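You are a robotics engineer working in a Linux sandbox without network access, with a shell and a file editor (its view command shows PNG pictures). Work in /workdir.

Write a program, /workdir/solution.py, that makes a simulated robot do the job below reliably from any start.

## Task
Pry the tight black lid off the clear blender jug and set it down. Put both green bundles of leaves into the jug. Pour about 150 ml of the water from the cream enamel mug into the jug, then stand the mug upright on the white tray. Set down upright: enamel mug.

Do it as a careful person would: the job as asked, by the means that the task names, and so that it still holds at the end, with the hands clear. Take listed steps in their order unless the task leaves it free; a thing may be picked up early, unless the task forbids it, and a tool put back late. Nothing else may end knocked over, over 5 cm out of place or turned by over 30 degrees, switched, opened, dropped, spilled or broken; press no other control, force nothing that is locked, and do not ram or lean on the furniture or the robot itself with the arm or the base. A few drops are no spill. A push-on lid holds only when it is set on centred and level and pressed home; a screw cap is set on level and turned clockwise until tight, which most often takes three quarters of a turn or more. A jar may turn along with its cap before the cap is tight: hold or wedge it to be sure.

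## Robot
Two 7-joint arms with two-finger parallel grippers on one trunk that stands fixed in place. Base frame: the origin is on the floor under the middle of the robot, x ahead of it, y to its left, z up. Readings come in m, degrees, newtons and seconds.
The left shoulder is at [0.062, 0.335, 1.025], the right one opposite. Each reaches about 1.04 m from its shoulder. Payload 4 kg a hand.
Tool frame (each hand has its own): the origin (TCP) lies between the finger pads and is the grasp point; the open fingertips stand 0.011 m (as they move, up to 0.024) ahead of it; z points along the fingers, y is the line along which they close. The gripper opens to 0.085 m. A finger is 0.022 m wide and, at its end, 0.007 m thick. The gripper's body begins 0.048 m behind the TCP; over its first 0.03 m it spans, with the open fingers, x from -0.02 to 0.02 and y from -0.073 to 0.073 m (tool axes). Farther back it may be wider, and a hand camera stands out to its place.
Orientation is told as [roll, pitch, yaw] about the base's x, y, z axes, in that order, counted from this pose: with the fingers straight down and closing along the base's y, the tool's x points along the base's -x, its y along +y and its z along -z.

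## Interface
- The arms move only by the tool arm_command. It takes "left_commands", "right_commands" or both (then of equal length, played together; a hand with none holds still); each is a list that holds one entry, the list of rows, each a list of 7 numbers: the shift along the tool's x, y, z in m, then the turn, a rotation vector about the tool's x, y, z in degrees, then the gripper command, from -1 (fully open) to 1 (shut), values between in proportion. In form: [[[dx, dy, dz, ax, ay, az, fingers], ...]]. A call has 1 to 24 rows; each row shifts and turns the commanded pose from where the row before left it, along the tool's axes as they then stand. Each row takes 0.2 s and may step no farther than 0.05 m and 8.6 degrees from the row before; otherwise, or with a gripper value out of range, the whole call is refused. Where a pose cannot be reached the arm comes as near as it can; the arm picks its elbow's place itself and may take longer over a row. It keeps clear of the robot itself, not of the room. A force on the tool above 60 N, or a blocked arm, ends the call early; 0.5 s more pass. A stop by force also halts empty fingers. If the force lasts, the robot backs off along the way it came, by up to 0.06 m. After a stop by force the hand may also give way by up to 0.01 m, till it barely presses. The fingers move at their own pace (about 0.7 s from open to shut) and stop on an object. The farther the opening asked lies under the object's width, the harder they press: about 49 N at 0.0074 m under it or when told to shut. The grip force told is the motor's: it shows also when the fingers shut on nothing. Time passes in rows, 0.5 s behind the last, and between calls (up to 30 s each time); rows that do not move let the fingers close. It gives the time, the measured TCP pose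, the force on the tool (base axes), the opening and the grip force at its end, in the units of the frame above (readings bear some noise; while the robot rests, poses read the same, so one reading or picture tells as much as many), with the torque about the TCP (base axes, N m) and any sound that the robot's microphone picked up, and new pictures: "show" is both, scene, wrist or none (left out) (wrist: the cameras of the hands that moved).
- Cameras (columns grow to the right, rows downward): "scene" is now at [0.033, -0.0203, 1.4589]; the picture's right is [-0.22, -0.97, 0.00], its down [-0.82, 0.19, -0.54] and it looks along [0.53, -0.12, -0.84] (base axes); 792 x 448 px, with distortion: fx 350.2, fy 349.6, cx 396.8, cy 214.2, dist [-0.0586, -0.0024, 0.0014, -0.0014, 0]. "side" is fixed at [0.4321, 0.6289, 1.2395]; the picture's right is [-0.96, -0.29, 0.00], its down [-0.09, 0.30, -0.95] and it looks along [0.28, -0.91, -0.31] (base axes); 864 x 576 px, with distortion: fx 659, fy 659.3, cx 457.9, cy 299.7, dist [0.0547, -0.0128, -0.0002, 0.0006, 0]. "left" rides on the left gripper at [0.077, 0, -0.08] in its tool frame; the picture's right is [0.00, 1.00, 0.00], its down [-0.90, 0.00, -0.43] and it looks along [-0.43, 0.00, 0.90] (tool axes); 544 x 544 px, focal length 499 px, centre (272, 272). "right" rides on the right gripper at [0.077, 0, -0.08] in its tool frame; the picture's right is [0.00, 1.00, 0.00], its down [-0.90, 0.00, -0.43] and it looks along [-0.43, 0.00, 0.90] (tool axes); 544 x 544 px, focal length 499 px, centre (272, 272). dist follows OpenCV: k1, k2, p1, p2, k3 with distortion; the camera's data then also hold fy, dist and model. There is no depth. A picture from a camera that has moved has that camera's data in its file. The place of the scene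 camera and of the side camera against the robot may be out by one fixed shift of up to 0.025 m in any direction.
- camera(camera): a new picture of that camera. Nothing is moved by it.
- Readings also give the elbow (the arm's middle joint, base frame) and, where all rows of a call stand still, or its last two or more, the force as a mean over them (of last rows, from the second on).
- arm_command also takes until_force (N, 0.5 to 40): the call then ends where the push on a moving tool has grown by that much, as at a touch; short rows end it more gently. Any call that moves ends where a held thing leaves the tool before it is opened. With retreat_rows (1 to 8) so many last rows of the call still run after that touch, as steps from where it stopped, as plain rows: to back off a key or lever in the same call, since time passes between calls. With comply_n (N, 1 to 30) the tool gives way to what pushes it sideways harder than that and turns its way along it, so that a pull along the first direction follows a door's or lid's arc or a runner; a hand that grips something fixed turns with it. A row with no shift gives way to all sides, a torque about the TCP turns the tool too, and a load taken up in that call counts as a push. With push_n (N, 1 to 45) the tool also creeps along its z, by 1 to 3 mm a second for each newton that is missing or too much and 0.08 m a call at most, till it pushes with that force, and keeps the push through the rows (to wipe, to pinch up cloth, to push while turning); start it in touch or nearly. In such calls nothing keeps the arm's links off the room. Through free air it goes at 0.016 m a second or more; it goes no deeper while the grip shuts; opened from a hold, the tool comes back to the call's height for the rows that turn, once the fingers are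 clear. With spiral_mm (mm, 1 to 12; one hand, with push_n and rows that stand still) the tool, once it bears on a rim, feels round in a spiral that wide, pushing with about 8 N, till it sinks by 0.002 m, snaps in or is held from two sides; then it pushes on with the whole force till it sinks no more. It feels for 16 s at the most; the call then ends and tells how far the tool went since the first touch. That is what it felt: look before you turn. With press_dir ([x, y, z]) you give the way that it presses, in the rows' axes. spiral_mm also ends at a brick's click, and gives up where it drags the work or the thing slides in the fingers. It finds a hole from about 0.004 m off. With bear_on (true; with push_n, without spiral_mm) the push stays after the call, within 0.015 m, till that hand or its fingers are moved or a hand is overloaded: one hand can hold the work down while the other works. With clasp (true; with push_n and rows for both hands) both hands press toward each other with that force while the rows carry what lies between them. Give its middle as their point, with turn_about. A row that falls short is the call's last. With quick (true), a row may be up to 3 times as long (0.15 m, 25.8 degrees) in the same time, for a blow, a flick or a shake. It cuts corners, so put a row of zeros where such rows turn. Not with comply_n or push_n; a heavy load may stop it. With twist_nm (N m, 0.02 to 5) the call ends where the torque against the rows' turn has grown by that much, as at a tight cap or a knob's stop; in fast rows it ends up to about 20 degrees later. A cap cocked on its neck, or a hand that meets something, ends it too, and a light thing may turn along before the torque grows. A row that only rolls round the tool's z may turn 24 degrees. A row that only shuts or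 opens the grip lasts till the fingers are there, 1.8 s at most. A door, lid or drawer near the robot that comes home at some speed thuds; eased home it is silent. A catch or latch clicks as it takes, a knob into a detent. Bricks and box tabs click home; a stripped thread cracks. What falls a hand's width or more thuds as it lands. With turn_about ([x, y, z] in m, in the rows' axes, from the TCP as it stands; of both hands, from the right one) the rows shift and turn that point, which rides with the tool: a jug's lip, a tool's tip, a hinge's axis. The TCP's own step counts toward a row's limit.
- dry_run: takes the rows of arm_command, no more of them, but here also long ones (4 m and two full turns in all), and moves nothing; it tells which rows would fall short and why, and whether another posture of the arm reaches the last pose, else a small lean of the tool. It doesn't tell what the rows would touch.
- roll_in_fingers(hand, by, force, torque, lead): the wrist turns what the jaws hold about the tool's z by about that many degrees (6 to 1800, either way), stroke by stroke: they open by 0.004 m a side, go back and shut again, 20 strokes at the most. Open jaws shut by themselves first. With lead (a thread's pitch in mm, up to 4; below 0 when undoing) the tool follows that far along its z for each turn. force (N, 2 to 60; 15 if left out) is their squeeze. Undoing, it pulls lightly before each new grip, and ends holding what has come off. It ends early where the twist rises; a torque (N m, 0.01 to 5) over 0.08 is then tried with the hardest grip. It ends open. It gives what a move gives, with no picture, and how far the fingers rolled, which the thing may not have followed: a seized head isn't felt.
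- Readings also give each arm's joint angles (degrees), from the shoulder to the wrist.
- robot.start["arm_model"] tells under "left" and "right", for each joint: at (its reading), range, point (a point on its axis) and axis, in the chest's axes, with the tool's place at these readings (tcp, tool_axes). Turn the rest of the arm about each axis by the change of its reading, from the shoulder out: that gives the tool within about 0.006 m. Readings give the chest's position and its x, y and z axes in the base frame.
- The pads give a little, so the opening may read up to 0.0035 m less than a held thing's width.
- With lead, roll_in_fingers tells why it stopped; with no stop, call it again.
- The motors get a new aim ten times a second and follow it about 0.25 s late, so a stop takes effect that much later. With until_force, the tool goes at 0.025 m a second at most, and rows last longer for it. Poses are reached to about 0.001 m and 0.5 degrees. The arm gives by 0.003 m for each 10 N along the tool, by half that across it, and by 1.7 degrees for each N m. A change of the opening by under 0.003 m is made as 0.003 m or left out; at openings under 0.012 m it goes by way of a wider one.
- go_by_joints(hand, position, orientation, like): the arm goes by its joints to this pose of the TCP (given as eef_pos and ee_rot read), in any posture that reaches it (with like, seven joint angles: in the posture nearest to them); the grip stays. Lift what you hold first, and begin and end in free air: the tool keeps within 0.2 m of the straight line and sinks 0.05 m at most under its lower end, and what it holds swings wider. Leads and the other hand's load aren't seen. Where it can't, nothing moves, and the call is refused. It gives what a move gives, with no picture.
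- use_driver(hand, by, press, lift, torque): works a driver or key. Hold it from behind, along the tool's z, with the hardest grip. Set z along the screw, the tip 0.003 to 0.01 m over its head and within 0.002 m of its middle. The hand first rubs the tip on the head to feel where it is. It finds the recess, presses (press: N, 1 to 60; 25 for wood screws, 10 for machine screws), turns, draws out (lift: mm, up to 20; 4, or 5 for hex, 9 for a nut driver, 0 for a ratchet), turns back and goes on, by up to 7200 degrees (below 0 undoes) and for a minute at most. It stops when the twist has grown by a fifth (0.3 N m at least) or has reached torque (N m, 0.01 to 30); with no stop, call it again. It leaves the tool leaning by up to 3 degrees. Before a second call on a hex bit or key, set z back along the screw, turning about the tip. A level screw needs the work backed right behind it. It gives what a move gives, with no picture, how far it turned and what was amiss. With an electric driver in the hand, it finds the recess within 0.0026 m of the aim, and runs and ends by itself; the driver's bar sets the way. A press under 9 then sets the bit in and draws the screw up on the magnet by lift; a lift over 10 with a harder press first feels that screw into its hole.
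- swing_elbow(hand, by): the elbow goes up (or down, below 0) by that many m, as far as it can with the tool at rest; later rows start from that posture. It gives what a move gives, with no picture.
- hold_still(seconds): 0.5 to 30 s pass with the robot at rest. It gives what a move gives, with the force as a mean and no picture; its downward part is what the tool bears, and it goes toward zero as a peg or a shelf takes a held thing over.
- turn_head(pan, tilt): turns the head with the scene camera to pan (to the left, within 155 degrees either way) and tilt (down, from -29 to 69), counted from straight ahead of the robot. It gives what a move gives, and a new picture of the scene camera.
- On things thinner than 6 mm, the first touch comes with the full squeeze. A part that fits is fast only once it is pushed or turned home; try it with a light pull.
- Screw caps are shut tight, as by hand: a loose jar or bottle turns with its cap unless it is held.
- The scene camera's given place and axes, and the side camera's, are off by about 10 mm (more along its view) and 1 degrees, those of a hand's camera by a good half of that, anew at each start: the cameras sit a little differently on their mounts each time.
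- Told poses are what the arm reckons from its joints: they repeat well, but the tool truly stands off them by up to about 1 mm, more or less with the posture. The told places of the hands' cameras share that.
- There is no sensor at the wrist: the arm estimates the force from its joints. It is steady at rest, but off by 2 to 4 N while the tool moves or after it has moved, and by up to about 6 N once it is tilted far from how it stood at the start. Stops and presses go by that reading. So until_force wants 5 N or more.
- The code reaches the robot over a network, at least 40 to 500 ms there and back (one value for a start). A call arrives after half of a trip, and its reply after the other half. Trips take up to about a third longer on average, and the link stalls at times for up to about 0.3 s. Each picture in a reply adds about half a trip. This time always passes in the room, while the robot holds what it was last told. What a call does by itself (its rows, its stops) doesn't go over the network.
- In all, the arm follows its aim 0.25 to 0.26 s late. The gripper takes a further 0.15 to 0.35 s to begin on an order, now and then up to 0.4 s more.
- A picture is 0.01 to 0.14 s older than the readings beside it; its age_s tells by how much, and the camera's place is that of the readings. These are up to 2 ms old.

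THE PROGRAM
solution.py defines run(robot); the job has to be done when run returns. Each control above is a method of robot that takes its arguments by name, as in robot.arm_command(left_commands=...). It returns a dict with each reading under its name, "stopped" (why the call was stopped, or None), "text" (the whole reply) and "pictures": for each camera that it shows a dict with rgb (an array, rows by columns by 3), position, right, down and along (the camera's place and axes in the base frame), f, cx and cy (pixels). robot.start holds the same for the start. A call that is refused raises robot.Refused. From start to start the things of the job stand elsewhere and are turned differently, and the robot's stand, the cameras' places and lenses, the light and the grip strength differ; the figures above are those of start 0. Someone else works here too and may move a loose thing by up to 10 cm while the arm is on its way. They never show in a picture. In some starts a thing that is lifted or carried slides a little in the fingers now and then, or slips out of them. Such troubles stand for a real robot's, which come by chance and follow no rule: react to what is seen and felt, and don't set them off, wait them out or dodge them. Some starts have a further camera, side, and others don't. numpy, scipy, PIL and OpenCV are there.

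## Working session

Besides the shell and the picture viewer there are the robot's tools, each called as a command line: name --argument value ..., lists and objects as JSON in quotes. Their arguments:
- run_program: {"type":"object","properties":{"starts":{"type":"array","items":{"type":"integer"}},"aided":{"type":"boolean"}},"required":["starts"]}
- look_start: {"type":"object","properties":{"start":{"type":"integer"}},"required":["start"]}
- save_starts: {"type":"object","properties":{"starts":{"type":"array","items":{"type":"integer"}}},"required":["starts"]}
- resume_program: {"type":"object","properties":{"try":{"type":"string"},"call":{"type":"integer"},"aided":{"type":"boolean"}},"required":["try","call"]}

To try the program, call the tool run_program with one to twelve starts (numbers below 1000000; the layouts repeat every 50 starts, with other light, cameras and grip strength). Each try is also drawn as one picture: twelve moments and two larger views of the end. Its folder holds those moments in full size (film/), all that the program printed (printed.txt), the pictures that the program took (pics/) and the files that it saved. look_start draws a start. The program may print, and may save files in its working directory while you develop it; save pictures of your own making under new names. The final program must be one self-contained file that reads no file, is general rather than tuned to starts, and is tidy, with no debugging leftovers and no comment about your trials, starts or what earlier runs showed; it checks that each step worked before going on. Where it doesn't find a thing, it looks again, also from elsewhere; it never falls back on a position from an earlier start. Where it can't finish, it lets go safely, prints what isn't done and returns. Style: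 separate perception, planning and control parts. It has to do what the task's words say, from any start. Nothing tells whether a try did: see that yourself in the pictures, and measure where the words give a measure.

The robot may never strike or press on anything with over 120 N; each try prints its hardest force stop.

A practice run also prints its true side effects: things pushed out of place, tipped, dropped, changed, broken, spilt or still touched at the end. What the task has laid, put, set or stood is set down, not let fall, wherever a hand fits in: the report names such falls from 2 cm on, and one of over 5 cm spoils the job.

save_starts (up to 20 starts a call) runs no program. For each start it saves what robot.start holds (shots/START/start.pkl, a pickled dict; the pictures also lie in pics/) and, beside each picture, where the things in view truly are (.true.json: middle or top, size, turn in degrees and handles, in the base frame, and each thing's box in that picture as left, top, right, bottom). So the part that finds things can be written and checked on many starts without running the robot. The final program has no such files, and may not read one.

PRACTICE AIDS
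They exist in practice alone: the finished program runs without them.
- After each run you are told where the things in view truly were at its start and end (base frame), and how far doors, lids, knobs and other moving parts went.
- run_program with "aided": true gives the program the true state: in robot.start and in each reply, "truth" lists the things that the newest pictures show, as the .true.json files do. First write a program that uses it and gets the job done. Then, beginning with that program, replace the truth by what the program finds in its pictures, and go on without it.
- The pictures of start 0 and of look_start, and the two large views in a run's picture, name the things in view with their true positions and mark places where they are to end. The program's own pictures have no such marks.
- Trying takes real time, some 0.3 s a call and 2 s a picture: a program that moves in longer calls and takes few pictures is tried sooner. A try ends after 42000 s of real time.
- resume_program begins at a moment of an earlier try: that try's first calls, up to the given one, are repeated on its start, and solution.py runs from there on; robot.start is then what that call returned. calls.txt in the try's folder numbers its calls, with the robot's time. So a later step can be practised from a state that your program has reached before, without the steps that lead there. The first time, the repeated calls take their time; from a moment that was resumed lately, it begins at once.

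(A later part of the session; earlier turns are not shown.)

```bash
cd /workdir; cat src/h_job.py
```

```text
# ======================================================================================
# The job
# ======================================================================================

class Job(Workspace):
    """The steps of the job. Each starts from what is seen and held, so it can be tried again."""

    def __init__(self, robot):
        super().__init__(robot)
        self.moved_from = None         # where the jug stood, once the robot has moved it
        self.loaded = 0                # bundles in the jug
        self.water_at_start = None

    @property
    def home(self):
        return self.world.jug if self.moved_from is None else self.moved_from

    def survey(self):
        for hand in (self.right, self.left):
            self.calibrate(hand)
        self.locate_room()
        self.locate_mug()
        self.locate_tray()
        self.locate_bundles()

    @staticmethod
    def confirm(name, found, expected, tolerance=0.012):
        """How far a thing is seen off its expected place, if that is little enough to go on."""
        if found is None or distance_2d(found, expected) > tolerance:
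            raise Failed(f"the {name} is not where it was")
        return at_height(found - expected, 0)

    def confirm_jug(self, hand):
        near = self.world.jug[:3, 3]
        return self.confirm("jug", self.sight_jug(hand.view(), near, 0.03), near)

    def confirm_watched_jug(self):
        if self.watcher:
            foot = self.watch[2]
            self.confirm("jug", self.sight_jug(self.watcher.view(), foot, 0.03, partly_hidden=True), foot, 0.007)

    # ---- moving the jug ----

    def carry_plans(self, world, targets, others=()):
        grips, opening = ((knob_grips(world.seated_lid), KNOB_OPENING) if world.lid_on
                          else (rim_grips(world.jug), RIM_OPENING))
        solids = world.solids("jug") + BODY + list(others)
        for target in targets:
            yield from search(self.right.arm, self.right.joints, carry_options(world, grips, opening, target),
                              hand_balls(opening), solids)

    def carry_jug(self, targets):
        """Carry the jug low over the counter: by the knob while the lid is on, else by the rim."""
        hand, world = self.right, self.world
        opening, width = (KNOB_OPENING, 2 * KNOB_R) if world.lid_on else (RIM_OPENING, JUG.wall)
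        self.park(self.left)
        hand.set_opening(KNOB_OPENING)
        plan = self.travel(hand, self.carry_plans(world, targets, self.other_arm(hand)), "the jug")
        hover, grip, raised, *onward, _, _ = plan.keys
        offset = self.confirm_jug(hand)
        world.jug, hand.way_out = shifted(world.jug, offset), hover
        hand.set_opening(opening)
        hand.move(shifted(hover, offset))
        hand.feel_way(shifted(grip, offset))
        hand.shut_on("jug", world.jug, width)
        self.moved_from = self.home
        self.link.sounds.clear()
        try:
            for key in (shifted(raised, offset), *onward):
                hand.move(key, step=0.008, turn_step=4)
                if world.lid_on and self.link.heard("pop"):
                    break
        finally:
            world.jug = world.settled(hand.pose @ hand.held)
            popped = world.lid_on and self.link.heard("pop")
            if not popped and hand.grips_something:
                hand.lower_to_touch((hand.aim @ hand.held)[2, 3] - world.jug[2, 3])
            hand.way_out = backed_off(hand.pose, 0.07)
        if popped:
            return self.lift_lid()
        hand.let_go(opening)
        self.locate_jug()

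    def workable(self, place):
        """Whether all that is left to do can be done with the jug here, and it can go home."""
        world = replace(self.world, jug=place)
        opened = replace(world, lid_on=False)
        return bool((not world.lid_on or first(self.pry_plans(world)))
                    and (self.is_home(place) or first(self.carry_plans(opened, near_home(self.home))))
                    and (self.loaded == 2 or self.bundle_hand(opened))
                    and first(self.mug_plans(opened)))

    def bring_jug(self):
        """Move the jug to where the left hand can work on it, unless it stands there."""
        if self.workable(self.world.jug):
            return
        for place in itertools.islice(work_places(self.world, self.left.arm.shoulder), 40):
            if first(self.carry_plans(self.world, [place])) and self.workable(place):
                return self.carry_jug([place])
        raise NoWay("there is no place to work on the jug")

    def is_home(self, pose):
        distance, angle = separation(pose, self.home)
        return distance < 0.025 and angle < 22

    def return_jug(self):
        if self.moved_from is None:
            return
        self.stand_aside(self.left)
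        self.locate_jug()
        if not self.is_home(self.world.jug):
            self.carry_jug(near_home(self.home))
        if not self.is_home(self.world.jug):
            raise Failed("the jug is not back in its place")

    # ---- the lid ----

    def pry_plans(self, world):
        """Plans for the left hand on the jug's handle; their detail is some for the right on the knob."""
        left, right = self.left, self.right
        holds = search(left.arm, left.joints, approach(handle_grips(world.jug), 0.07),
                       hand_balls(HANDLE_OPENING), world.solids("jug handle") + BODY)
        for hold in itertools.islice(holds, 12):
            solids = world.solids("jug lid", "jug inside") + BODY + left.arm.solids(hold.last, HANDLE_OPENING)
            pulls = search(right.arm, right.joints, lid_lifts(world.seated_lid), hand_balls(KNOB_OPENING), solids)
            pulls = list(itertools.islice(pulls, 6))
            if pulls:
                yield replace(hold, detail=pulls)

    def pry_lid(self):
        """Hold the jug down by its handle and work the lid off by its knob."""
        left, right, world = self.left, self.right, self.world
        if world.lid_on:
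            self.stand_aside(left)
            self.locate_jug()
            self.bring_jug()
        if not world.lid_on:
            return
        self.stand_aside(right)
        left.set_opening(HANDLE_OPENING)
        right.set_opening(KNOB_OPENING)
        hold = self.travel(left, self.pry_plans(world), "the jug's handle")
        pull = self.travel(right, iter(hold.detail), "the lid")
        left.way_out, right.way_out = hold.keys[0], pull.keys[0]
        left.feel_way(shifted(hold.keys[1], self.confirm_jug(right)))
        left.shut_on("handle", world.jug, 2 * JUG.bar_r)
        offset = self.confirm_jug(right)
        world.jug = shifted(world.jug, offset)
        right.move(shifted(pull.keys[0], offset))
        right.feel_way(shifted(pull.keys[1], offset))
        right.shut_on("jug", world.jug, 2 * KNOB_R)
        if not right.pull_up(48):
            raise Failed("the lid did not come off")
        self.lift_lid()

    def lift_lid(self):
        """Raise the lid that has come loose, and let go of the jug."""
        left, right, world = self.left, self.right, self.world
        world.lid_on, right.way_out = False, None
        right.load, right.held = "lid", shifted(right.held, JUG.height * right.held[:3, 2])
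        rise = world.seated_lid[2, 3] + 0.03 - (right.aim @ right.held)[2, 3]
        right.move(shifted(right.aim, max(rise, 0.005) * UP), step=0.006)
        if left.load:
            left.let_go(HANDLE_OPENING)
            left.draw_back()

    def take_loose_lid(self):
        hand, world = self.right, self.world
        hand.set_opening(KNOB_OPENING)
        hover, grip, raised = self.reach(hand, lid_lifts(world.lid), "the lid", ("lid",)).keys
        place, clarity = find_lid(hand.view(), world.lid[:3, 3], (0.03, 0.03))
        offset = self.confirm("lid", place if clarity > 0.33 else None, world.lid[:3, 3])
        hand.way_out = hover
        hand.move(shifted(hover, offset))
        hand.feel_way(shifted(grip, offset))
        hand.shut_on("lid", shifted(world.lid, offset), 2 * KNOB_R)
        hand.way_out, world.lid = None, None
        hand.move(shifted(raised, offset), step=0.006)

    def set_lid_down(self):
        hand, world = self.right, self.world
        if hand.load != "lid":
            self.stand_aside(self.left)
            with suppress(Missing):
                self.locate_lid()
                if not lies_well(world, self.home):
                    self.take_loose_lid()
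        if hand.load == "lid":
            options = placing_options(hand.aim, hand.held, lid_places(world, self.home)[:150], 0,
                                      (0, -30, 30, -60, 60))
            plan = self.reach(hand, options, "a place for the lid", from_here=True)
            hand.move(*plan.keys[1:-1], step=0.015, turn_step=4)
            hand.lower_to_touch(0.012)
            world.lid, hand.way_out = make_pose(plan.detail), plan.keys[-1]
            hand.let_go(KNOB_OPENING)
            hand.draw_back()
            self.confirm("lid", find_lid(hand.view(), plan.detail, (0.03, 0.03))[0], plan.detail)
        self.watch_jug(hand)

    # ---- the bundles ----

    def bundle_plans(self, world, hand, others=()):
        """Plans for taking a bundle in a way that lets it be put into the jug."""
        options = [option for bundle in world.bundles for option in fitting_grips(world, bundle)]
        insertable = {}
        for plan in search(hand.arm, hand.joints, options, hand_balls(BUNDLE_OPENING),
                           world.solids("bundles") + BODY + list(others)):
            held = plan.detail[1]
            slant = tuple(held[:3, 0].round(1))
            if slant not in insertable:
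                insertable[slant] = first(self.insertion_plans(world, hand, held, others))
            if insertable[slant]:
                yield plan

    @staticmethod
    def insertion_plans(world, hand, held, others):
        return search(hand.arm, hand.joints, insertion_options(world, held), hand_balls(BUNDLE_OPENING),
                      world.solids("jug inside") + BODY + list(others))

    def bundle_hand(self, world):
        """The hand that can put a bundle into the jug, if either can."""
        return first(hand for hand in (self.left, self.right) if first(self.bundle_plans(world, hand)))

    def take_bundle(self, hand):
        world = self.world
        hand.set_opening(BUNDLE_OPENING)
        plan = self.travel(hand, self.bundle_plans(world, hand, self.other_arm(hand)), "a bundle")
        (bundle, held), (hover, grip) = plan.detail, plan.keys
        middle = bundle[:3, 3]
        seen = [pose[:3, 3] for pose in self.sight_bundles(hand.view(), middle, (0.15, 0.15))]
        self.confirm("bundle", min(seen, key=lambda point: distance_2d(point, middle), default=None), middle)
        hand.way_out = hover
        hand.feel_way(grip)
        hand.close_gently(0.0495, 0.033)
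        hand.tighten(SOFT_SQUEEZE)
        hand.take("bundle", hand.pose @ held)
        hand.way_out, world.bundles = None, [pose for pose in world.bundles if pose is not bundle]
        hand.move(shifted(grip, 0.03 * UP), step=0.006)
        hand.tighten(SLACK_SQUEEZE)
        hand.move(shifted(hover, 0.04 * UP), step=0.012)

    def insert_bundle(self, hand):
        plans = self.insertion_plans(self.world, hand, hand.held, self.other_arm(hand))
        above, deep = self.travel(hand, plans, "the jug's mouth").keys
        hand.tighten(SLACK_SQUEEZE)
        self.confirm_watched_jug()
        hand.way_out = above
        hand.move(deep, step=0.005, until_force=6)
        if above[2, 3] - hand.aim[2, 3] < 0.06:
            raise Failed("the bundle did not go in")
        hand.let_go(BUNDLE_OPENING)
        self.link.wait(0.5)
        hand.draw_back()

    def bundle_lies_about(self):
        with suppress(Missing):
            self.locate_bundles()
            return True
        return False

    def load_bundle(self):
        world = self.world
        if not self.watcher:
            self.watch_jug(self.right)
        self.locate_bundles()
        self.bring_jug()
        hand = self.bundle_hand(world) or self.left
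        self.watch_jug(self.other(hand))
        before = len(world.low_leaves)
        self.take_bundle(hand)
        self.insert_bundle(hand)
        self.watch = None
        self.watch_jug(self.right)
        if len(world.low_leaves) < before + 400 and (not self.loaded or self.bundle_lies_about()):
            raise Failed("the bundle is not in the jug")
        self.loaded += 1

    # ---- the water ----

    def mug_plans(self, world, others=()):
        """Plans for taking the mug in a way that lets it be poured from and stood on the tray."""
        arm, fingers = self.left.arm, hand_balls(FULL_OPENING)
        solids = world.solids("mug", "bundles") + BODY + list(others)
        for plan in itertools.islice(search(arm, self.left.joints, mug_grips(world.mug), fingers,
                                            solids + handle_solids(MUG, world.mug)), 12):
            held, start = np.linalg.inv(plan.keys[1]) @ world.mug, shifted(plan.keys[1], 0.02 * UP)
            balls = np.vstack([fingers, carried(MUG_BALLS, held)])
            pour = first(search(arm, plan.last, pour_options(world.jug, start, held, 80), balls, solids, True))
            placing = pour and first(search(arm, pour.last, self.mug_placings(world, pour.keys[-1], held),
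                                            balls, solids, True))
            if placing:
                yield replace(plan, cost=plan.cost + pour.cost + placing.cost / 2)

    def mug_placings(self, world, start, held):
        return placing_options(start, held, mug_places(world, self.home)[::2], 0.85, (0, 30, -30, 60, -60, 90))

    def take_mug(self):
        hand, world = self.left, self.world
        hand.set_opening(FULL_OPENING)
        plans = sorted(itertools.islice(self.mug_plans(world, self.other_arm(hand)), 6), key=lambda plan: plan.cost)
        hover, grip = self.travel(hand, iter(plans), "the mug").keys
        hand.way_out = hover
        hand.settle(hover)
        foot, clarity = find_rim(hand.view(), MUG, world.mug[:3, 3], (0.03, 0.03))
        offset = self.confirm("mug", foot if clarity > 0.3 else None, world.mug[:3, 3])
        hand.move(shifted(hover, offset))
        hand.feel_way(shifted(grip, offset))
        hand.shut_on("mug", shifted(world.mug, offset), 0.078, press=0.0045)
        hand.way_out, world.mug = None, None
        hand.move(shifted(hand.aim, 0.02 * UP), step=0.005)

    def measure_water(self):
        """How much is in the held mug, once it has come to rest; also notes how the mug now sits."""
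        hand = self.left
        for _ in range(3):
            self.link.wait(2.0)
            view = hand.view()
            mug, lip_clarity = fit_held_mug(view, hand.pose @ hand.held)
            amount, mug, clarity = find_water(view, mug)
            if lip_clarity > 0.25 and clarity > 0.3:
                hand.held = np.linalg.inv(hand.pose) @ mug
                return amount
        raise Failed("the water's level does not show")

    def tip_mug(self, pour, amount, tilt):
        """Tip the mug briskly until the water is near its lip, then slowly; wait; and right it."""
        hand, brim = self.left, max(tilt_keeping(amount) - 8, 4)
        if MUG.height - np.linalg.inv(hand.held)[2, 3] < 0.01:
            raise Failed("the mug has slid too far in the fingers")
        self.confirm_watched_jug()
        try:
            hand.move(*map(pour.tool_pose, [*np.arange(0, brim, 4), *np.arange(brim, tilt, 0.6), tilt]))
            self.link.wait(2.5)
        finally:
            tilt = np.degrees(np.arccos(np.clip((hand.pose @ hand.held)[2, 2], -1, 1)))
            hand.move(*map(pour.tool_pose, np.linspace(tilt, 0, 16)))

    def pour_down_to(self, to_keep):
        """Pour in rounds, reading the level in the mug after each; returns what is left in it."""
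        hand, lag = self.left, POUR_LAG
        options = pour_options(self.world.jug, hand.aim, hand.held, tilt_keeping(to_keep) + lag + 2)
        plan = self.reach(hand, options, "pour", from_here=True)
        hand.move(*plan.keys[1:3], step=0.015, turn_step=3)
        amount = self.measure_water()
        for reserve in (0.5 * WATER_TOLERANCE, 0, 0):
            tilt = tilt_keeping(to_keep + reserve) + lag
            self.tip_mug(replace(plan.detail, held=hand.held), amount, tilt)
            amount = self.measure_water()
            if amount < to_keep + WATER_TOLERANCE:
                return amount
            lag = min(tilt - tilt_keeping(amount), 10)
        raise Failed("too little water ran out")

    def pour_water(self):
        self.watch_jug(self.right)
        self.locate_mug()
        self.bring_jug()
        self.watch_jug(self.right)
        self.take_mug()
        amount = self.measure_water()
        self.water_at_start = self.water_at_start or amount
        to_keep = max(self.water_at_start - WATER_ML, 0)
        if amount > to_keep + WATER_TOLERANCE:
            amount = self.pour_down_to(to_keep)
        print(f"Poured about {self.water_at_start - amount:.0f} ml.")

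    def tray_has_moved(self):
        """Look at the tray with the free hand, and take over its place if that is a new one."""
        middle = self.world.tray[:3, 3]
        with suppress(NoWay):
            tray = self.sight_tray(self.look(self.right, middle, (0.55, 0.62, 0.48), (45, 55, 38), 45), middle)
            if tray is not None and distance_2d(tray[:3, 3], middle) > 0.015:
                self.world.tray = tray
                return True
        return False

    def mug_is_on_tray(self):
        self.locate_mug()
        return self.world.inside_tray(self.world.mug[:3, 3]) > MUG.foot_r

    def stand_mug(self):
        hand, world = self.left, self.world
        if hand.load != "mug":
            self.locate_tray()
            if self.mug_is_on_tray():
                return
            self.take_mug()
        for _ in range(2):
            plan = self.reach(hand, self.mug_placings(world, hand.aim, hand.held), "the tray", from_here=True)
            hand.move(*plan.keys[1:3], step=0.015, turn_step=3)
            if not self.tray_has_moved():
                break
        hand.move(plan.keys[3], step=0.012)
        hand.lower_to_touch(0.012)
        world.mug, hand.way_out = world.settled(hand.pose @ hand.held), backed_off(hand.pose, 0.07)
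        hand.let_go(FULL_OPENING)
        if not self.mug_is_on_tray():
            raise Failed("the mug is not on the tray")

    # ---- when something goes wrong ----

    def put_back(self, hand):
        """Set what the hand holds down where it was taken from."""
        over = shifted(hand.origin, 0.05 * UP)
        hand.draw_back()
        if hand.load == "bundle":
            self.reach(hand, [Option([over])], "where it took the bundle")
        else:
            level = max(over[2, 3], hand.aim[2, 3])
            hand.move(*(make_pose(at_height(pose[:3, 3], level), pose[:3, :3]) for pose in (hand.aim, over)),
                      over, step=0.015, turn_step=3)
        hand.lower_to_touch(0.05)

    def empty_hand(self, hand):
        """Leave the hand empty and clear of things, and note where its load has got to."""
        world = self.world
        if hand.load in ("bundle", "mug", "lid") and hand.grips_something:
            with suppress(Slipped):
                self.put_back(hand)
        if hand.load in ("bundle", "mug", "lid"):
            pose = world.settled(hand.pose @ hand.held)
            if hand.load == "bundle":
                world.bundles = [shifted(pose, BUNDLE_R * UP), *world.bundles]
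            else:
                setattr(world, hand.load, pose)
            if hand.way_out is None and hand.pose[2, 3] < 1.02:
                hand.way_out = backed_off(hand.pose, 0.07)
        if hand.load or hand.grips_something:
            hand.let_go(hand.gap + (0.012 if hand.load == "bundle" else 0.022))
        hand.draw_back()

    def recover(self):
        self.watch = None
        self.link.wait(0.5)
        for hand in (self.right, self.left):
            for _ in range(2):
                with suppress(Failed):
                    self.empty_hand(hand)
                    break

    def attempt(self, step, tries=4):
        for setbacks in range(tries):
            self.setbacks = setbacks
            try:
                step()
                return True
            except Exception as trouble:
                print(f"{step.__name__}: {trouble}")
                self.recover()
        return False

    def clear_hands(self):
        for hand in (self.left, self.right):
            self.park(hand)


def run(robot):
    job = Job(robot)
    steps = [("find the things", job.survey),
             ("pry the lid off", job.pry_lid),
             ("set the lid down", job.set_lid_down),
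             ("put the first bundle in", job.load_bundle),
             ("put the second bundle in", job.load_bundle),
             ("pour the water", job.pour_water),
             ("stand the mug on the tray", job.stand_mug)]
    undone = [name for name, _ in itertools.dropwhile(lambda step: job.attempt(step[1]), steps)]
    undone += [name for name, step in (("put the jug back in its place", job.return_jug),
                                       ("take the hands clear", job.clear_hands)) if not job.attempt(step)]
    print("Not done: " + "; ".join(undone) if undone else "All done.")
```

```bash
cd /workdir; cat src/f_ctrl.py src/g_base.py
```

```text
# ======================================================================================
# Control
# ======================================================================================
SOFT_SQUEEZE = 7.5             # newtons; the jaws' least step adds about as much again
SLACK_SQUEEZE = 5.0            # a soft grip that has eased to this is tightened anew


class Link:
    """The robot's calls, its newest readings and the sounds that it has heard."""

    def __init__(self, robot):
        self.robot, self.readings, self.sounds = robot, robot.start, []

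    def call(self, name, **arguments):
        try:
            reply = getattr(self.robot, name)(**arguments)
        except self.robot.Refused as refusal:
            raise Refused(f"{name} was refused: {refusal}") from None
        if "left_eef_pos" in reply:
            self.readings = reply
        if reply.get("heard"):
            self.sounds.append(str(reply["heard"]))
        return reply

    def heard(self, sound):
        return any(sound in heard for heard in self.sounds)

    def wait(self, seconds):
        self.call("hold_still", seconds=seconds)


class Hand:
    """One arm with its gripper and camera. It keeps track of the commanded pose, its aim."""

    LEVEL_DOWN = np.diag([-1.0, 1.0, -1.0])        # the tool's axes at roll = pitch = yaw = 0

    def __init__(self, link, side):
        self.link, self.side = link, side
        self.arm = Arm(link.readings["arm_model"][side], np.array(link.readings["chest position"]))
        self.aim, self.opening = self.pose, FULL_OPENING
        self.mount_error = np.eye(4)
        self.load, self.held = None, None          # what it holds, and that thing's pose in the tool
        self.origin = None                         # the tool's pose when it took that thing
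        self.way_out = None                        # where to draw back to from among the things

    def read(self, name):
        return np.array(self.link.readings[f"{self.side}_{name}"], float)

    @property
    def pose(self):
        axes = Rotation.from_euler("xyz", self.read("ee_rot"), degrees=True).as_matrix()
        return make_pose(self.read("eef_pos"), axes @ self.LEVEL_DOWN)

    @property
    def joints(self):
        return self.read("joint angles")

    @property
    def gap(self):
        return float(self.read("finger_gap"))

    @property
    def squeeze(self):
        return float(self.read("grip_force"))

    @property
    def grips_something(self):
        return self.squeeze > 0.8 and self.gap > 0.002

    def take(self, load, pose):
        self.load, self.held, self.origin = load, np.linalg.inv(self.pose) @ pose, self.pose

    def picture(self):
        return self.link.call("camera", camera=self.side)["pictures"][self.side]

    def view(self):
        return View(self.picture(), self.mount_error)

    def send(self, steps, openings, **options):
        """Play rows of a step and an opening. Returns whether a touch that was asked for ended them."""
        fingers = np.clip(1 - 2 * np.broadcast_to(openings, len(steps)) / FULL_OPENING, -1, 1)
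        rows = np.column_stack([steps, fingers]).tolist()
        reply = self.link.call("arm_command", **{f"{self.side}_commands": [rows]}, **options)
        stop = reply["stopped"]
        short = any("out of reach" in key for key in reply)
        if stop or short:
            self.aim = self.pose
        if stop and "left the tool" in stop:
            raise Slipped("it slipped out of the fingers")
        if short or (stop and "as was asked" not in stop):
            raise Failed(stop or f"the {self.side} arm fell short of a pose")
        return bool(stop)

    def move(self, *keys, step=0.03, turn_step=6.0, **options):
        """Go straight from key pose to key pose; step and turn_step, per row, set the pace."""
        poses = densify(np.array([self.aim, *keys]), step, turn_step)
        changes = np.linalg.inv(poses[:-1]) @ poses[1:]
        steps = np.column_stack([changes[:, :3, 3],
                                 Rotation.from_matrix(changes[:, :3, :3]).as_rotvec(degrees=True)])
        for index in range(0, len(steps), 24):
            self.aim = poses[min(index + 24, len(steps))]
            if self.send(steps[index:index + 24], self.opening, **options):
                return True
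        return False

    def settle(self, pose):
        """In free air, take out what the tool stands off this pose."""
        distance, angle = separation(self.pose, pose)
        if distance > 0.0012 or angle > 0.8:
            self.aim = self.pose
            self.move(pose, step=0.01, turn_step=3)
        self.aim = pose

    def set_opening(self, *openings):
        self.opening = openings[-1]
        self.send(np.zeros((len(openings), 6)), openings)

    def go_by_joints(self, route, pose):
        """Follow a route of postures to a pose."""
        for joints in route[1:-1]:
            self.hop(joints, self.arm.forward(joints)[2])
        self.hop(route[-1], pose)

    def hop(self, joints, pose):
        """Go to a posture; the way is halved while it is long or bent, or the robot refuses it."""
        way = np.linspace(self.joints, joints, 9)
        tools, swing = self.arm.forward(way)[2], np.abs(way[-1] - way[0]).max()
        if swing < 90 and tools[:, 2, 3].min() > tools[[0, -1], 2, 3].min() - 0.03:
            angles = Rotation.from_matrix(pose[:3, :3] @ self.LEVEL_DOWN).as_euler("xyz", degrees=True)
            try:
                stop = self.link.call("go_by_joints", hand=self.side, position=pose[:3, 3].tolist(),
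                                      orientation=angles.tolist(), like=joints.tolist())["stopped"]
            except Refused:
                if swing < 20:
                    return self.move(pose)
            else:
                self.aim = self.pose if stop else pose
                if stop:
                    raise (Slipped if "left the tool" in stop else Failed)(stop)
                return
        self.hop(way[4], tools[4])
        self.hop(joints, pose)

    def feel_way(self, *keys):
        """Move among the things; a touch ends the step."""
        if self.move(*keys, step=0.005, turn_step=2, until_force=9):
            raise Failed(f"the {self.side} hand touched something on its way")

    def shut_on(self, load, pose, width, press=0.012):
        self.set_opening(max(width - press, 0))
        if abs(self.gap - width) > 0.005 or self.squeeze < 10:
            raise Failed(f"the fingers did not close on the {load}")
        self.take(load, pose)

    def close_gently(self, widest, narrowest):
        """Meet a soft thing. The jaws' least step is 3 mm, so finer ones go back and forth."""
        self.set_opening(widest)
        while self.squeeze < 1.2 or self.gap < self.opening + 0.0004:
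            if self.opening < narrowest:
                raise Failed("the fingers closed on nothing")
            with suppress(Slipped):
                self.set_opening(self.opening + 0.0032, self.opening - 0.0008)

    def tighten(self, squeeze):
        """Hold a soft thing just firmly enough to carry it."""
        while self.squeeze < squeeze:
            if not self.grips_something:
                raise Slipped("it is not between the fingers")
            self.set_opening(self.opening - 0.0031)

    def pull_up(self, limit):
        """Pull on what is held until it gives, or ease off at this force; whether it gave."""
        self.link.sounds.clear()
        seated, resting = self.aim, self.read("ft_force")[2]
        for rise in np.arange(0.003, 0.05, 0.003):
            self.move(shifted(seated, rise * UP), step=0.0015)
            pull = resting - self.read("ft_force")[2]
            if self.link.heard("pop") or (rise > 0.02 and pull < 6):
                return True
            if pull > limit:
                break
        self.move(seated, step=0.003)
        return False

    def lower_to_touch(self, drop):
        """Lower a held thing until it rests; it is expected to after this drop."""
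        level = self.aim[2, 3] - drop
        if drop > 0.008:
            self.move(shifted(self.aim, (0.006 - drop) * UP), step=0.004, until_force=6)
        for _ in range(4):
            before = self.aim[2, 3]
            if not self.move(shifted(self.aim, -0.03 * UP), step=0.0014, until_force=5):
                break
            if self.aim[2, 3] < level + 0.002 or self.aim[2, 3] > before - 0.002:
                return
        raise Failed("nothing was felt under the held thing")

    def let_go(self, opening):
        self.load, self.held = None, None
        with suppress(Slipped):
            self.set_opening(min(opening, FULL_OPENING))

    def draw_back(self):
        way_out, self.way_out = self.way_out, None
        if way_out is not None:
            self.move(way_out, step=0.012, turn_step=3)


class Workspace:
    """The two hands and the world's model: going places and finding things."""

    def __init__(self, robot):
        self.link = Link(robot)
        self.left, self.right = Hand(self.link, "left"), Hand(self.link, "right")
        self.world = World()
        self.random = np.random.default_rng(0)
        self.setbacks = 0              # failed tries at the present step
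        self.watch = None              # a hand with its camera on the jug, its pose and what it saw

    # ---- going places ----

    def other(self, hand):
        return self.left if hand is self.right else self.right

    def other_arm(self, hand):
        other = self.other(hand)
        return other.arm.solids(other.joints, other.gap)

    def balls(self, hand):
        """The hand as it is, with what it holds."""
        load = {"lid": LID_BALLS, "mug": MUG_BALLS, "bundle": BUNDLE_BALLS}.get(hand.load)
        return np.vstack([hand_balls(hand.gap)] + ([] if load is None else [carried(load, hand.held)]))

    def travel(self, hand, plans, what):
        """Go through free air to the start of the first plan that has a way there.

        After a setback, the plans that would come first are put last, so that it isn't repeated."""
        hand.draw_back()
        solids = self.world.solids() + BODY + self.other_arm(hand)
        put_last = list(itertools.islice(plans, 2 * self.setbacks))
        for plan in itertools.chain(itertools.islice(plans, 6), put_last):
            route = find_route(hand.arm, hand.joints, plan.first, self.balls(hand), solids, self.random)
            if route:
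                hand.go_by_joints(route, plan.keys[0])
                return plan
        raise NoWay(f"the {hand.side} arm has no way to {what}")

    def reach(self, hand, options, what, without=(), from_here=False):
        """Choose one of the options and, unless it starts from here, go to its start.

        If none will do, the other hand makes room."""
        try:
            solids = self.world.solids(*without) + BODY + self.other_arm(hand)
            plans = search(hand.arm, hand.joints, options, self.balls(hand), solids, from_here)
            plan = first(plans) if from_here else self.travel(hand, plans, what)
            if plan is None:
                raise NoWay(f"the {hand.side} arm has no way to {what}")
            return plan
        except NoWay:
            if self.other(hand).load or not self.park(self.other(hand)):
                raise
        return self.reach(hand, options, what, without, from_here)

    def park(self, hand):
        """Take the hand out to its side, where its camera sees only the floor; whether it moved."""
        side = 1 if hand is self.left else -1
        pose = make_pose([0.24, 0.9 * side, 1.08], tool_axes(72 * side, 45))
        away = separation(hand.pose, pose)[0] > 0.02
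        if away:
            self.travel(hand, search(hand.arm, hand.joints, [Option([pose])], self.balls(hand), BODY), "rest")
        return away

    def stand_aside(self, hand):
        """Take a free hand that is near the jug back to in front of its shoulder."""
        side = 1 if hand is self.left else -1
        if not hand.load and distance_2d(hand.pose[:3, 3], self.world.jug[:3, 3]) < 0.35:
            self.reach(hand, [Option([make_pose([0.42, y * side, 1.12], tool_axes(azimuth * side, 50))], -y)
                              for y in (0.25, 0.4) for azimuth in (-45, -15, 15)], "a place to wait")

    def calibrate(self, hand):
        self.park(hand)
        shots = []
        for opening in (0.025, 0.06, FULL_OPENING):
            hand.set_opening(opening)
            shots.append((hand.picture(), hand.pose, hand.gap))
        hand.mount_error = fit_mount_error(shots)

    # ---- finding things ----

    def look(self, hand, target, distances, dips, azimuth=None):
        hand.draw_back()
        if not hand.load and hand.opening < FULL_OPENING:
            hand.set_opening(FULL_OPENING)
        self.reach(hand, look_options(target, distances, dips, azimuth), "a place to look from")
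        return hand.view()

    def overview(self, pan=-5):
        """The head's view of the whole counter, with free hands out of the way."""
        for hand in (self.left, self.right):
            if not hand.load:
                self.park(hand)
        return View(self.link.call("turn_head", pan=pan, tilt=42)["pictures"]["scene"])

    def locate(self, name, near, spot, inspect):
        """Inspect the place where a thing should be; failing that, spot it anew from the head."""
        for pan, dips in ((-5, (85, 75, 65, 55)), (8, (70, 60, 80, 50)), (-18, (55, 45, 65))):
            for fresh in ([False, True] if near is not None else [True]):
                near = spot(self.overview(pan)) if fresh else near
                with suppress(NoWay):
                    found = None if near is None else inspect(near, dips)
                    if found is not None:
                        return found
            near = None
        raise Missing(f"the {name} was not found")

    @property
    def counter(self):
        """The middle of the counter's free part, and its half size."""
        return (self.world.front + 0.22, self.world.oven_side + 0.55), (0.21, 0.58)

    def with_handle(self, hand, vessel, view, foot, known):
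        """A vessel's pose; known is its last one, if any.

        One that is new or has moved is looked at from more sides until its handle is clear."""
        sightings = [(view, foot)]
        yaw, lead = find_handle(vessel, sightings)
        if known is not None and distance_2d(foot, known[:3, 3]) < 0.012:
            last = azimuth_of(known[:3, 0])
            return standing_pose(foot, yaw if lead > 0.35 and abs(wrap(yaw - last)) < 25 else last)
        for azimuth in (0, -45, 45):
            if lead < 0.35:
                middle = foot + 0.7 * vessel.height * UP
                sightings.append((self.look(hand, middle, (0.36, 0.42), (50, 60), azimuth), foot))
                yaw, lead = find_handle(vessel, sightings)
        if lead > 0.2:
            return standing_pose(foot, yaw)
        return None if known is None else make_pose(foot, known[:3, :3])

    def locate_room(self):
        """The counter, the oven and the wooden box, and roughly where all the rest is."""
        world, view = self.world, self.overview()
        world.front = find_counter_front(view)
        oven_side = find_oven_side(view, world.front, -0.55, 0.25)
        world.oven_side = oven_side + 0.05
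        middle, half = self.counter
        tray, _ = find_tray(view, middle, half)
        box, _ = find_box(view, (middle[0], 0.4), (0.15, 0.3))
        world.mug = make_pose(at_height(spot_mug(view, middle, half)[0], COUNTER_Z))
        world.jug = make_pose(at_height(self.spot_jug(view), COUNTER_Z))
        world.tray = standing_pose(at_height(tray, TRAY_FLOOR_Z), tray[2])
        world.bundles = self.sight_bundles(view, middle, half)

        corner = np.array([world.front + 0.25, world.oven_side + 0.2, COUNTER_Z])
        world.front = find_counter_front(self.look(self.right, corner, (0.58, 0.64), (55, 60), -15))
        rear_edge = np.array([world.front + OVEN_BACK, oven_side, 0.96])
        view = self.look(self.right, rear_edge, (0.6, 0.66), (25, 30), -25)
        world.oven_side = find_oven_side(view, world.front, oven_side, 0.08)
        view = self.look(self.left, at_height(box, BOX_TOP_Z), (0.45, 0.5), (70, 60, 50))
        box, _ = find_box(view, box, (0.06, 0.06))
        world.box = standing_pose(at_height(box, COUNTER_Z), box[2])

    def sight_tray(self, view, near):
        place, clarity = find_tray(view, near, (0.12, 0.12))
        return standing_pose(at_height(place, TRAY_FLOOR_Z), place[2]) if clarity > 0.3 else None

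    def locate_tray(self):
        def inspect(near, dips):
            view = self.look(self.left, at_height(near, COUNTER_Z), (0.52, 0.58, 0.46), np.array(dips) - 10)
            return self.sight_tray(view, near)

        self.world.tray = self.locate("tray", self.world.tray[:3, 3],
                                      lambda view: find_tray(view, *self.counter)[0], inspect)

    def spot_jug(self, view):
        middle, half = self.counter
        if self.world.lid_on:
            return find_lid(view, at_height(middle, COUNTER_Z + JUG.height), half)[0]
        return find_rim(view, JUG, at_height(middle, COUNTER_Z), half)[0]

    def sight_jug(self, view, near, span, partly_hidden=False):
        """The jug's foot if it shows clearly in this view, else None."""
        if self.world.lid_on:
            place, clarity = find_lid(view, near + JUG.height * UP, (span, span))
            return self.world.on_surface(place) if clarity > 0.33 else None
        place, clarity = find_rim(view, JUG, near, (span, span))
        return self.world.on_surface(place) if clarity > (0.18 if partly_hidden else 0.28) else None

    def locate_jug(self):
        """Find the jug from above; returns the view that shows it."""
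        world, known = self.world, self.world.jug if self.world.surveyed else None

        def inspect(near, dips):
            near = world.on_surface(near)
            world.jug = make_pose(near, world.jug[:3, :3])
            view = self.look(self.right, near + (JUG.height + 0.015) * UP, (0.27, 0.23, 0.32), dips)
            foot = self.sight_jug(view, near, 0.12)
            if foot is None:
                return None
            world.jug = make_pose(foot, world.jug[:3, :3])
            pose = self.with_handle(self.right, JUG, view, foot, known)
            return None if pose is None else (pose, view)

        world.jug, view = self.locate("jug", world.jug[:3, 3], self.spot_jug, inspect)
        world.surveyed = True
        return view

    @property
    def watcher(self):
        """The hand that still has its camera on the open jug, if any."""
        if self.watch and separation(self.watch[0].pose, self.watch[1])[0] < 0.005:
            return self.watch[0]
        return None

    def watch_jug(self, hand):
        """Find the open jug and the leaves in it, and leave this hand's camera on it."""
        world = self.world
        if self.watcher is hand:
            return
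        self.stand_aside(self.left)
        from_above, near = self.locate_jug(), world.jug[:3, 3]
        if hand is self.left:
            self.stand_aside(self.right)
        for azimuth in (45, 15, 75):
            view = self.look(hand, near + JUG.height * UP, (0.36, 0.42, 0.3), (45, 55, 65),
                             azimuth if hand is self.right else -azimuth)
            foot = self.sight_jug(view, near, 0.03)
            if foot is not None and distance_2d(foot, near) < 0.012:
                world.leaves = find_leaves(from_above, view, world.jug)
                self.watch = hand, hand.pose, foot
                return
        raise Failed("the open jug does not show from the side")

    def locate_lid(self):
        """Find the loose lid, on the jug's rim or lower down."""
        world = self.world

        def inspect(near, dips):
            for level in (world.seated_lid[:3, 3], world.on_surface(near)):
                view = self.look(self.right, level + LID_HEIGHT * UP, (0.32, 0.27, 0.38), dips)
                place, clarity = find_lid(view, level, (0.06, 0.06) if level[2] > 0.9 else (0.16, 0.16))
                if clarity > 0.33:
                    return make_pose(place if level[2] > 0.9 else world.on_surface(place))
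            return None

        def spot(view):
            return find_lid(view, at_height(self.counter[0], COUNTER_Z), self.counter[1])[0]

        world.lid = self.locate("lid", world.lid[:3, 3], spot, inspect)

    def locate_mug(self):
        world, known = self.world, self.world.mug if self.world.surveyed else None

        def inspect(near, dips):
            near = world.on_surface(near)
            world.mug = make_pose(near, world.mug[:3, :3])
            view = self.look(self.left, near + MUG.height * UP, (0.26, 0.22, 0.32), dips)
            foot, clarity = find_rim(view, MUG, near, (0.12, 0.12))
            return self.with_handle(self.left, MUG, view, foot, known) if clarity > 0.45 else None

        world.mug = self.locate("mug", world.mug[:3, 3], lambda view: spot_mug(view, *self.counter)[0], inspect)

    def sight_bundles(self, view, near, half):
        """The poses of the bundles that lie about; what shows through the jug doesn't count."""
        height = self.world.on_surface(near)[2] + BUNDLE_R
        places = find_bundles(view, at_height(near, height), half, self.world.jug)
        return [standing_pose(self.world.on_surface(place) + BUNDLE_R * UP, place[2]) for place in places]

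    def nearest_hand(self, point):
        return self.left if point[1] > -0.12 else self.right

    def locate_bundles(self):
        """Look where the bundles should be, then from the head, then all along the counter."""
        world = self.world

        def middle_of(poses):
            close = [pose[:3, 3] for pose in poses if distance_2d(pose[:3, 3], poses[0][:3, 3]) < 0.12]
            return np.mean(close, axis=0) if close else None

        def inspect(near, dips):
            view = self.look(self.nearest_hand(near), near, (0.3, 0.26, 0.36), dips)
            return self.sight_bundles(view, near, (0.2, 0.2)) or None

        def sweep():
            for y, azimuth in itertools.product(world.jug[1, 3] + np.array([0, 0.3, -0.2, 0.6]), (-45, 45)):
                spot = np.array([world.front + 0.25, max(y, world.oven_side + 0.15), COUNTER_Z])
                with suppress(NoWay):
                    view = self.look(self.nearest_hand(spot), spot, (0.5, 0.56), (70, 60, 50), azimuth)
                    near = middle_of(self.sight_bundles(view, spot, (0.25, 0.3)))
                    if near is not None:
                        return inspect(near, (85, 75, 65, 55)) or self.sight_bundles(view, near, (0.2, 0.2))
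            raise Missing("no bundle was found")

        try:
            world.bundles = self.locate("bundle", middle_of(world.bundles),
                                        lambda view: middle_of(self.sight_bundles(view, *self.counter)), inspect)
        except Missing:
            world.bundles = sweep()
```

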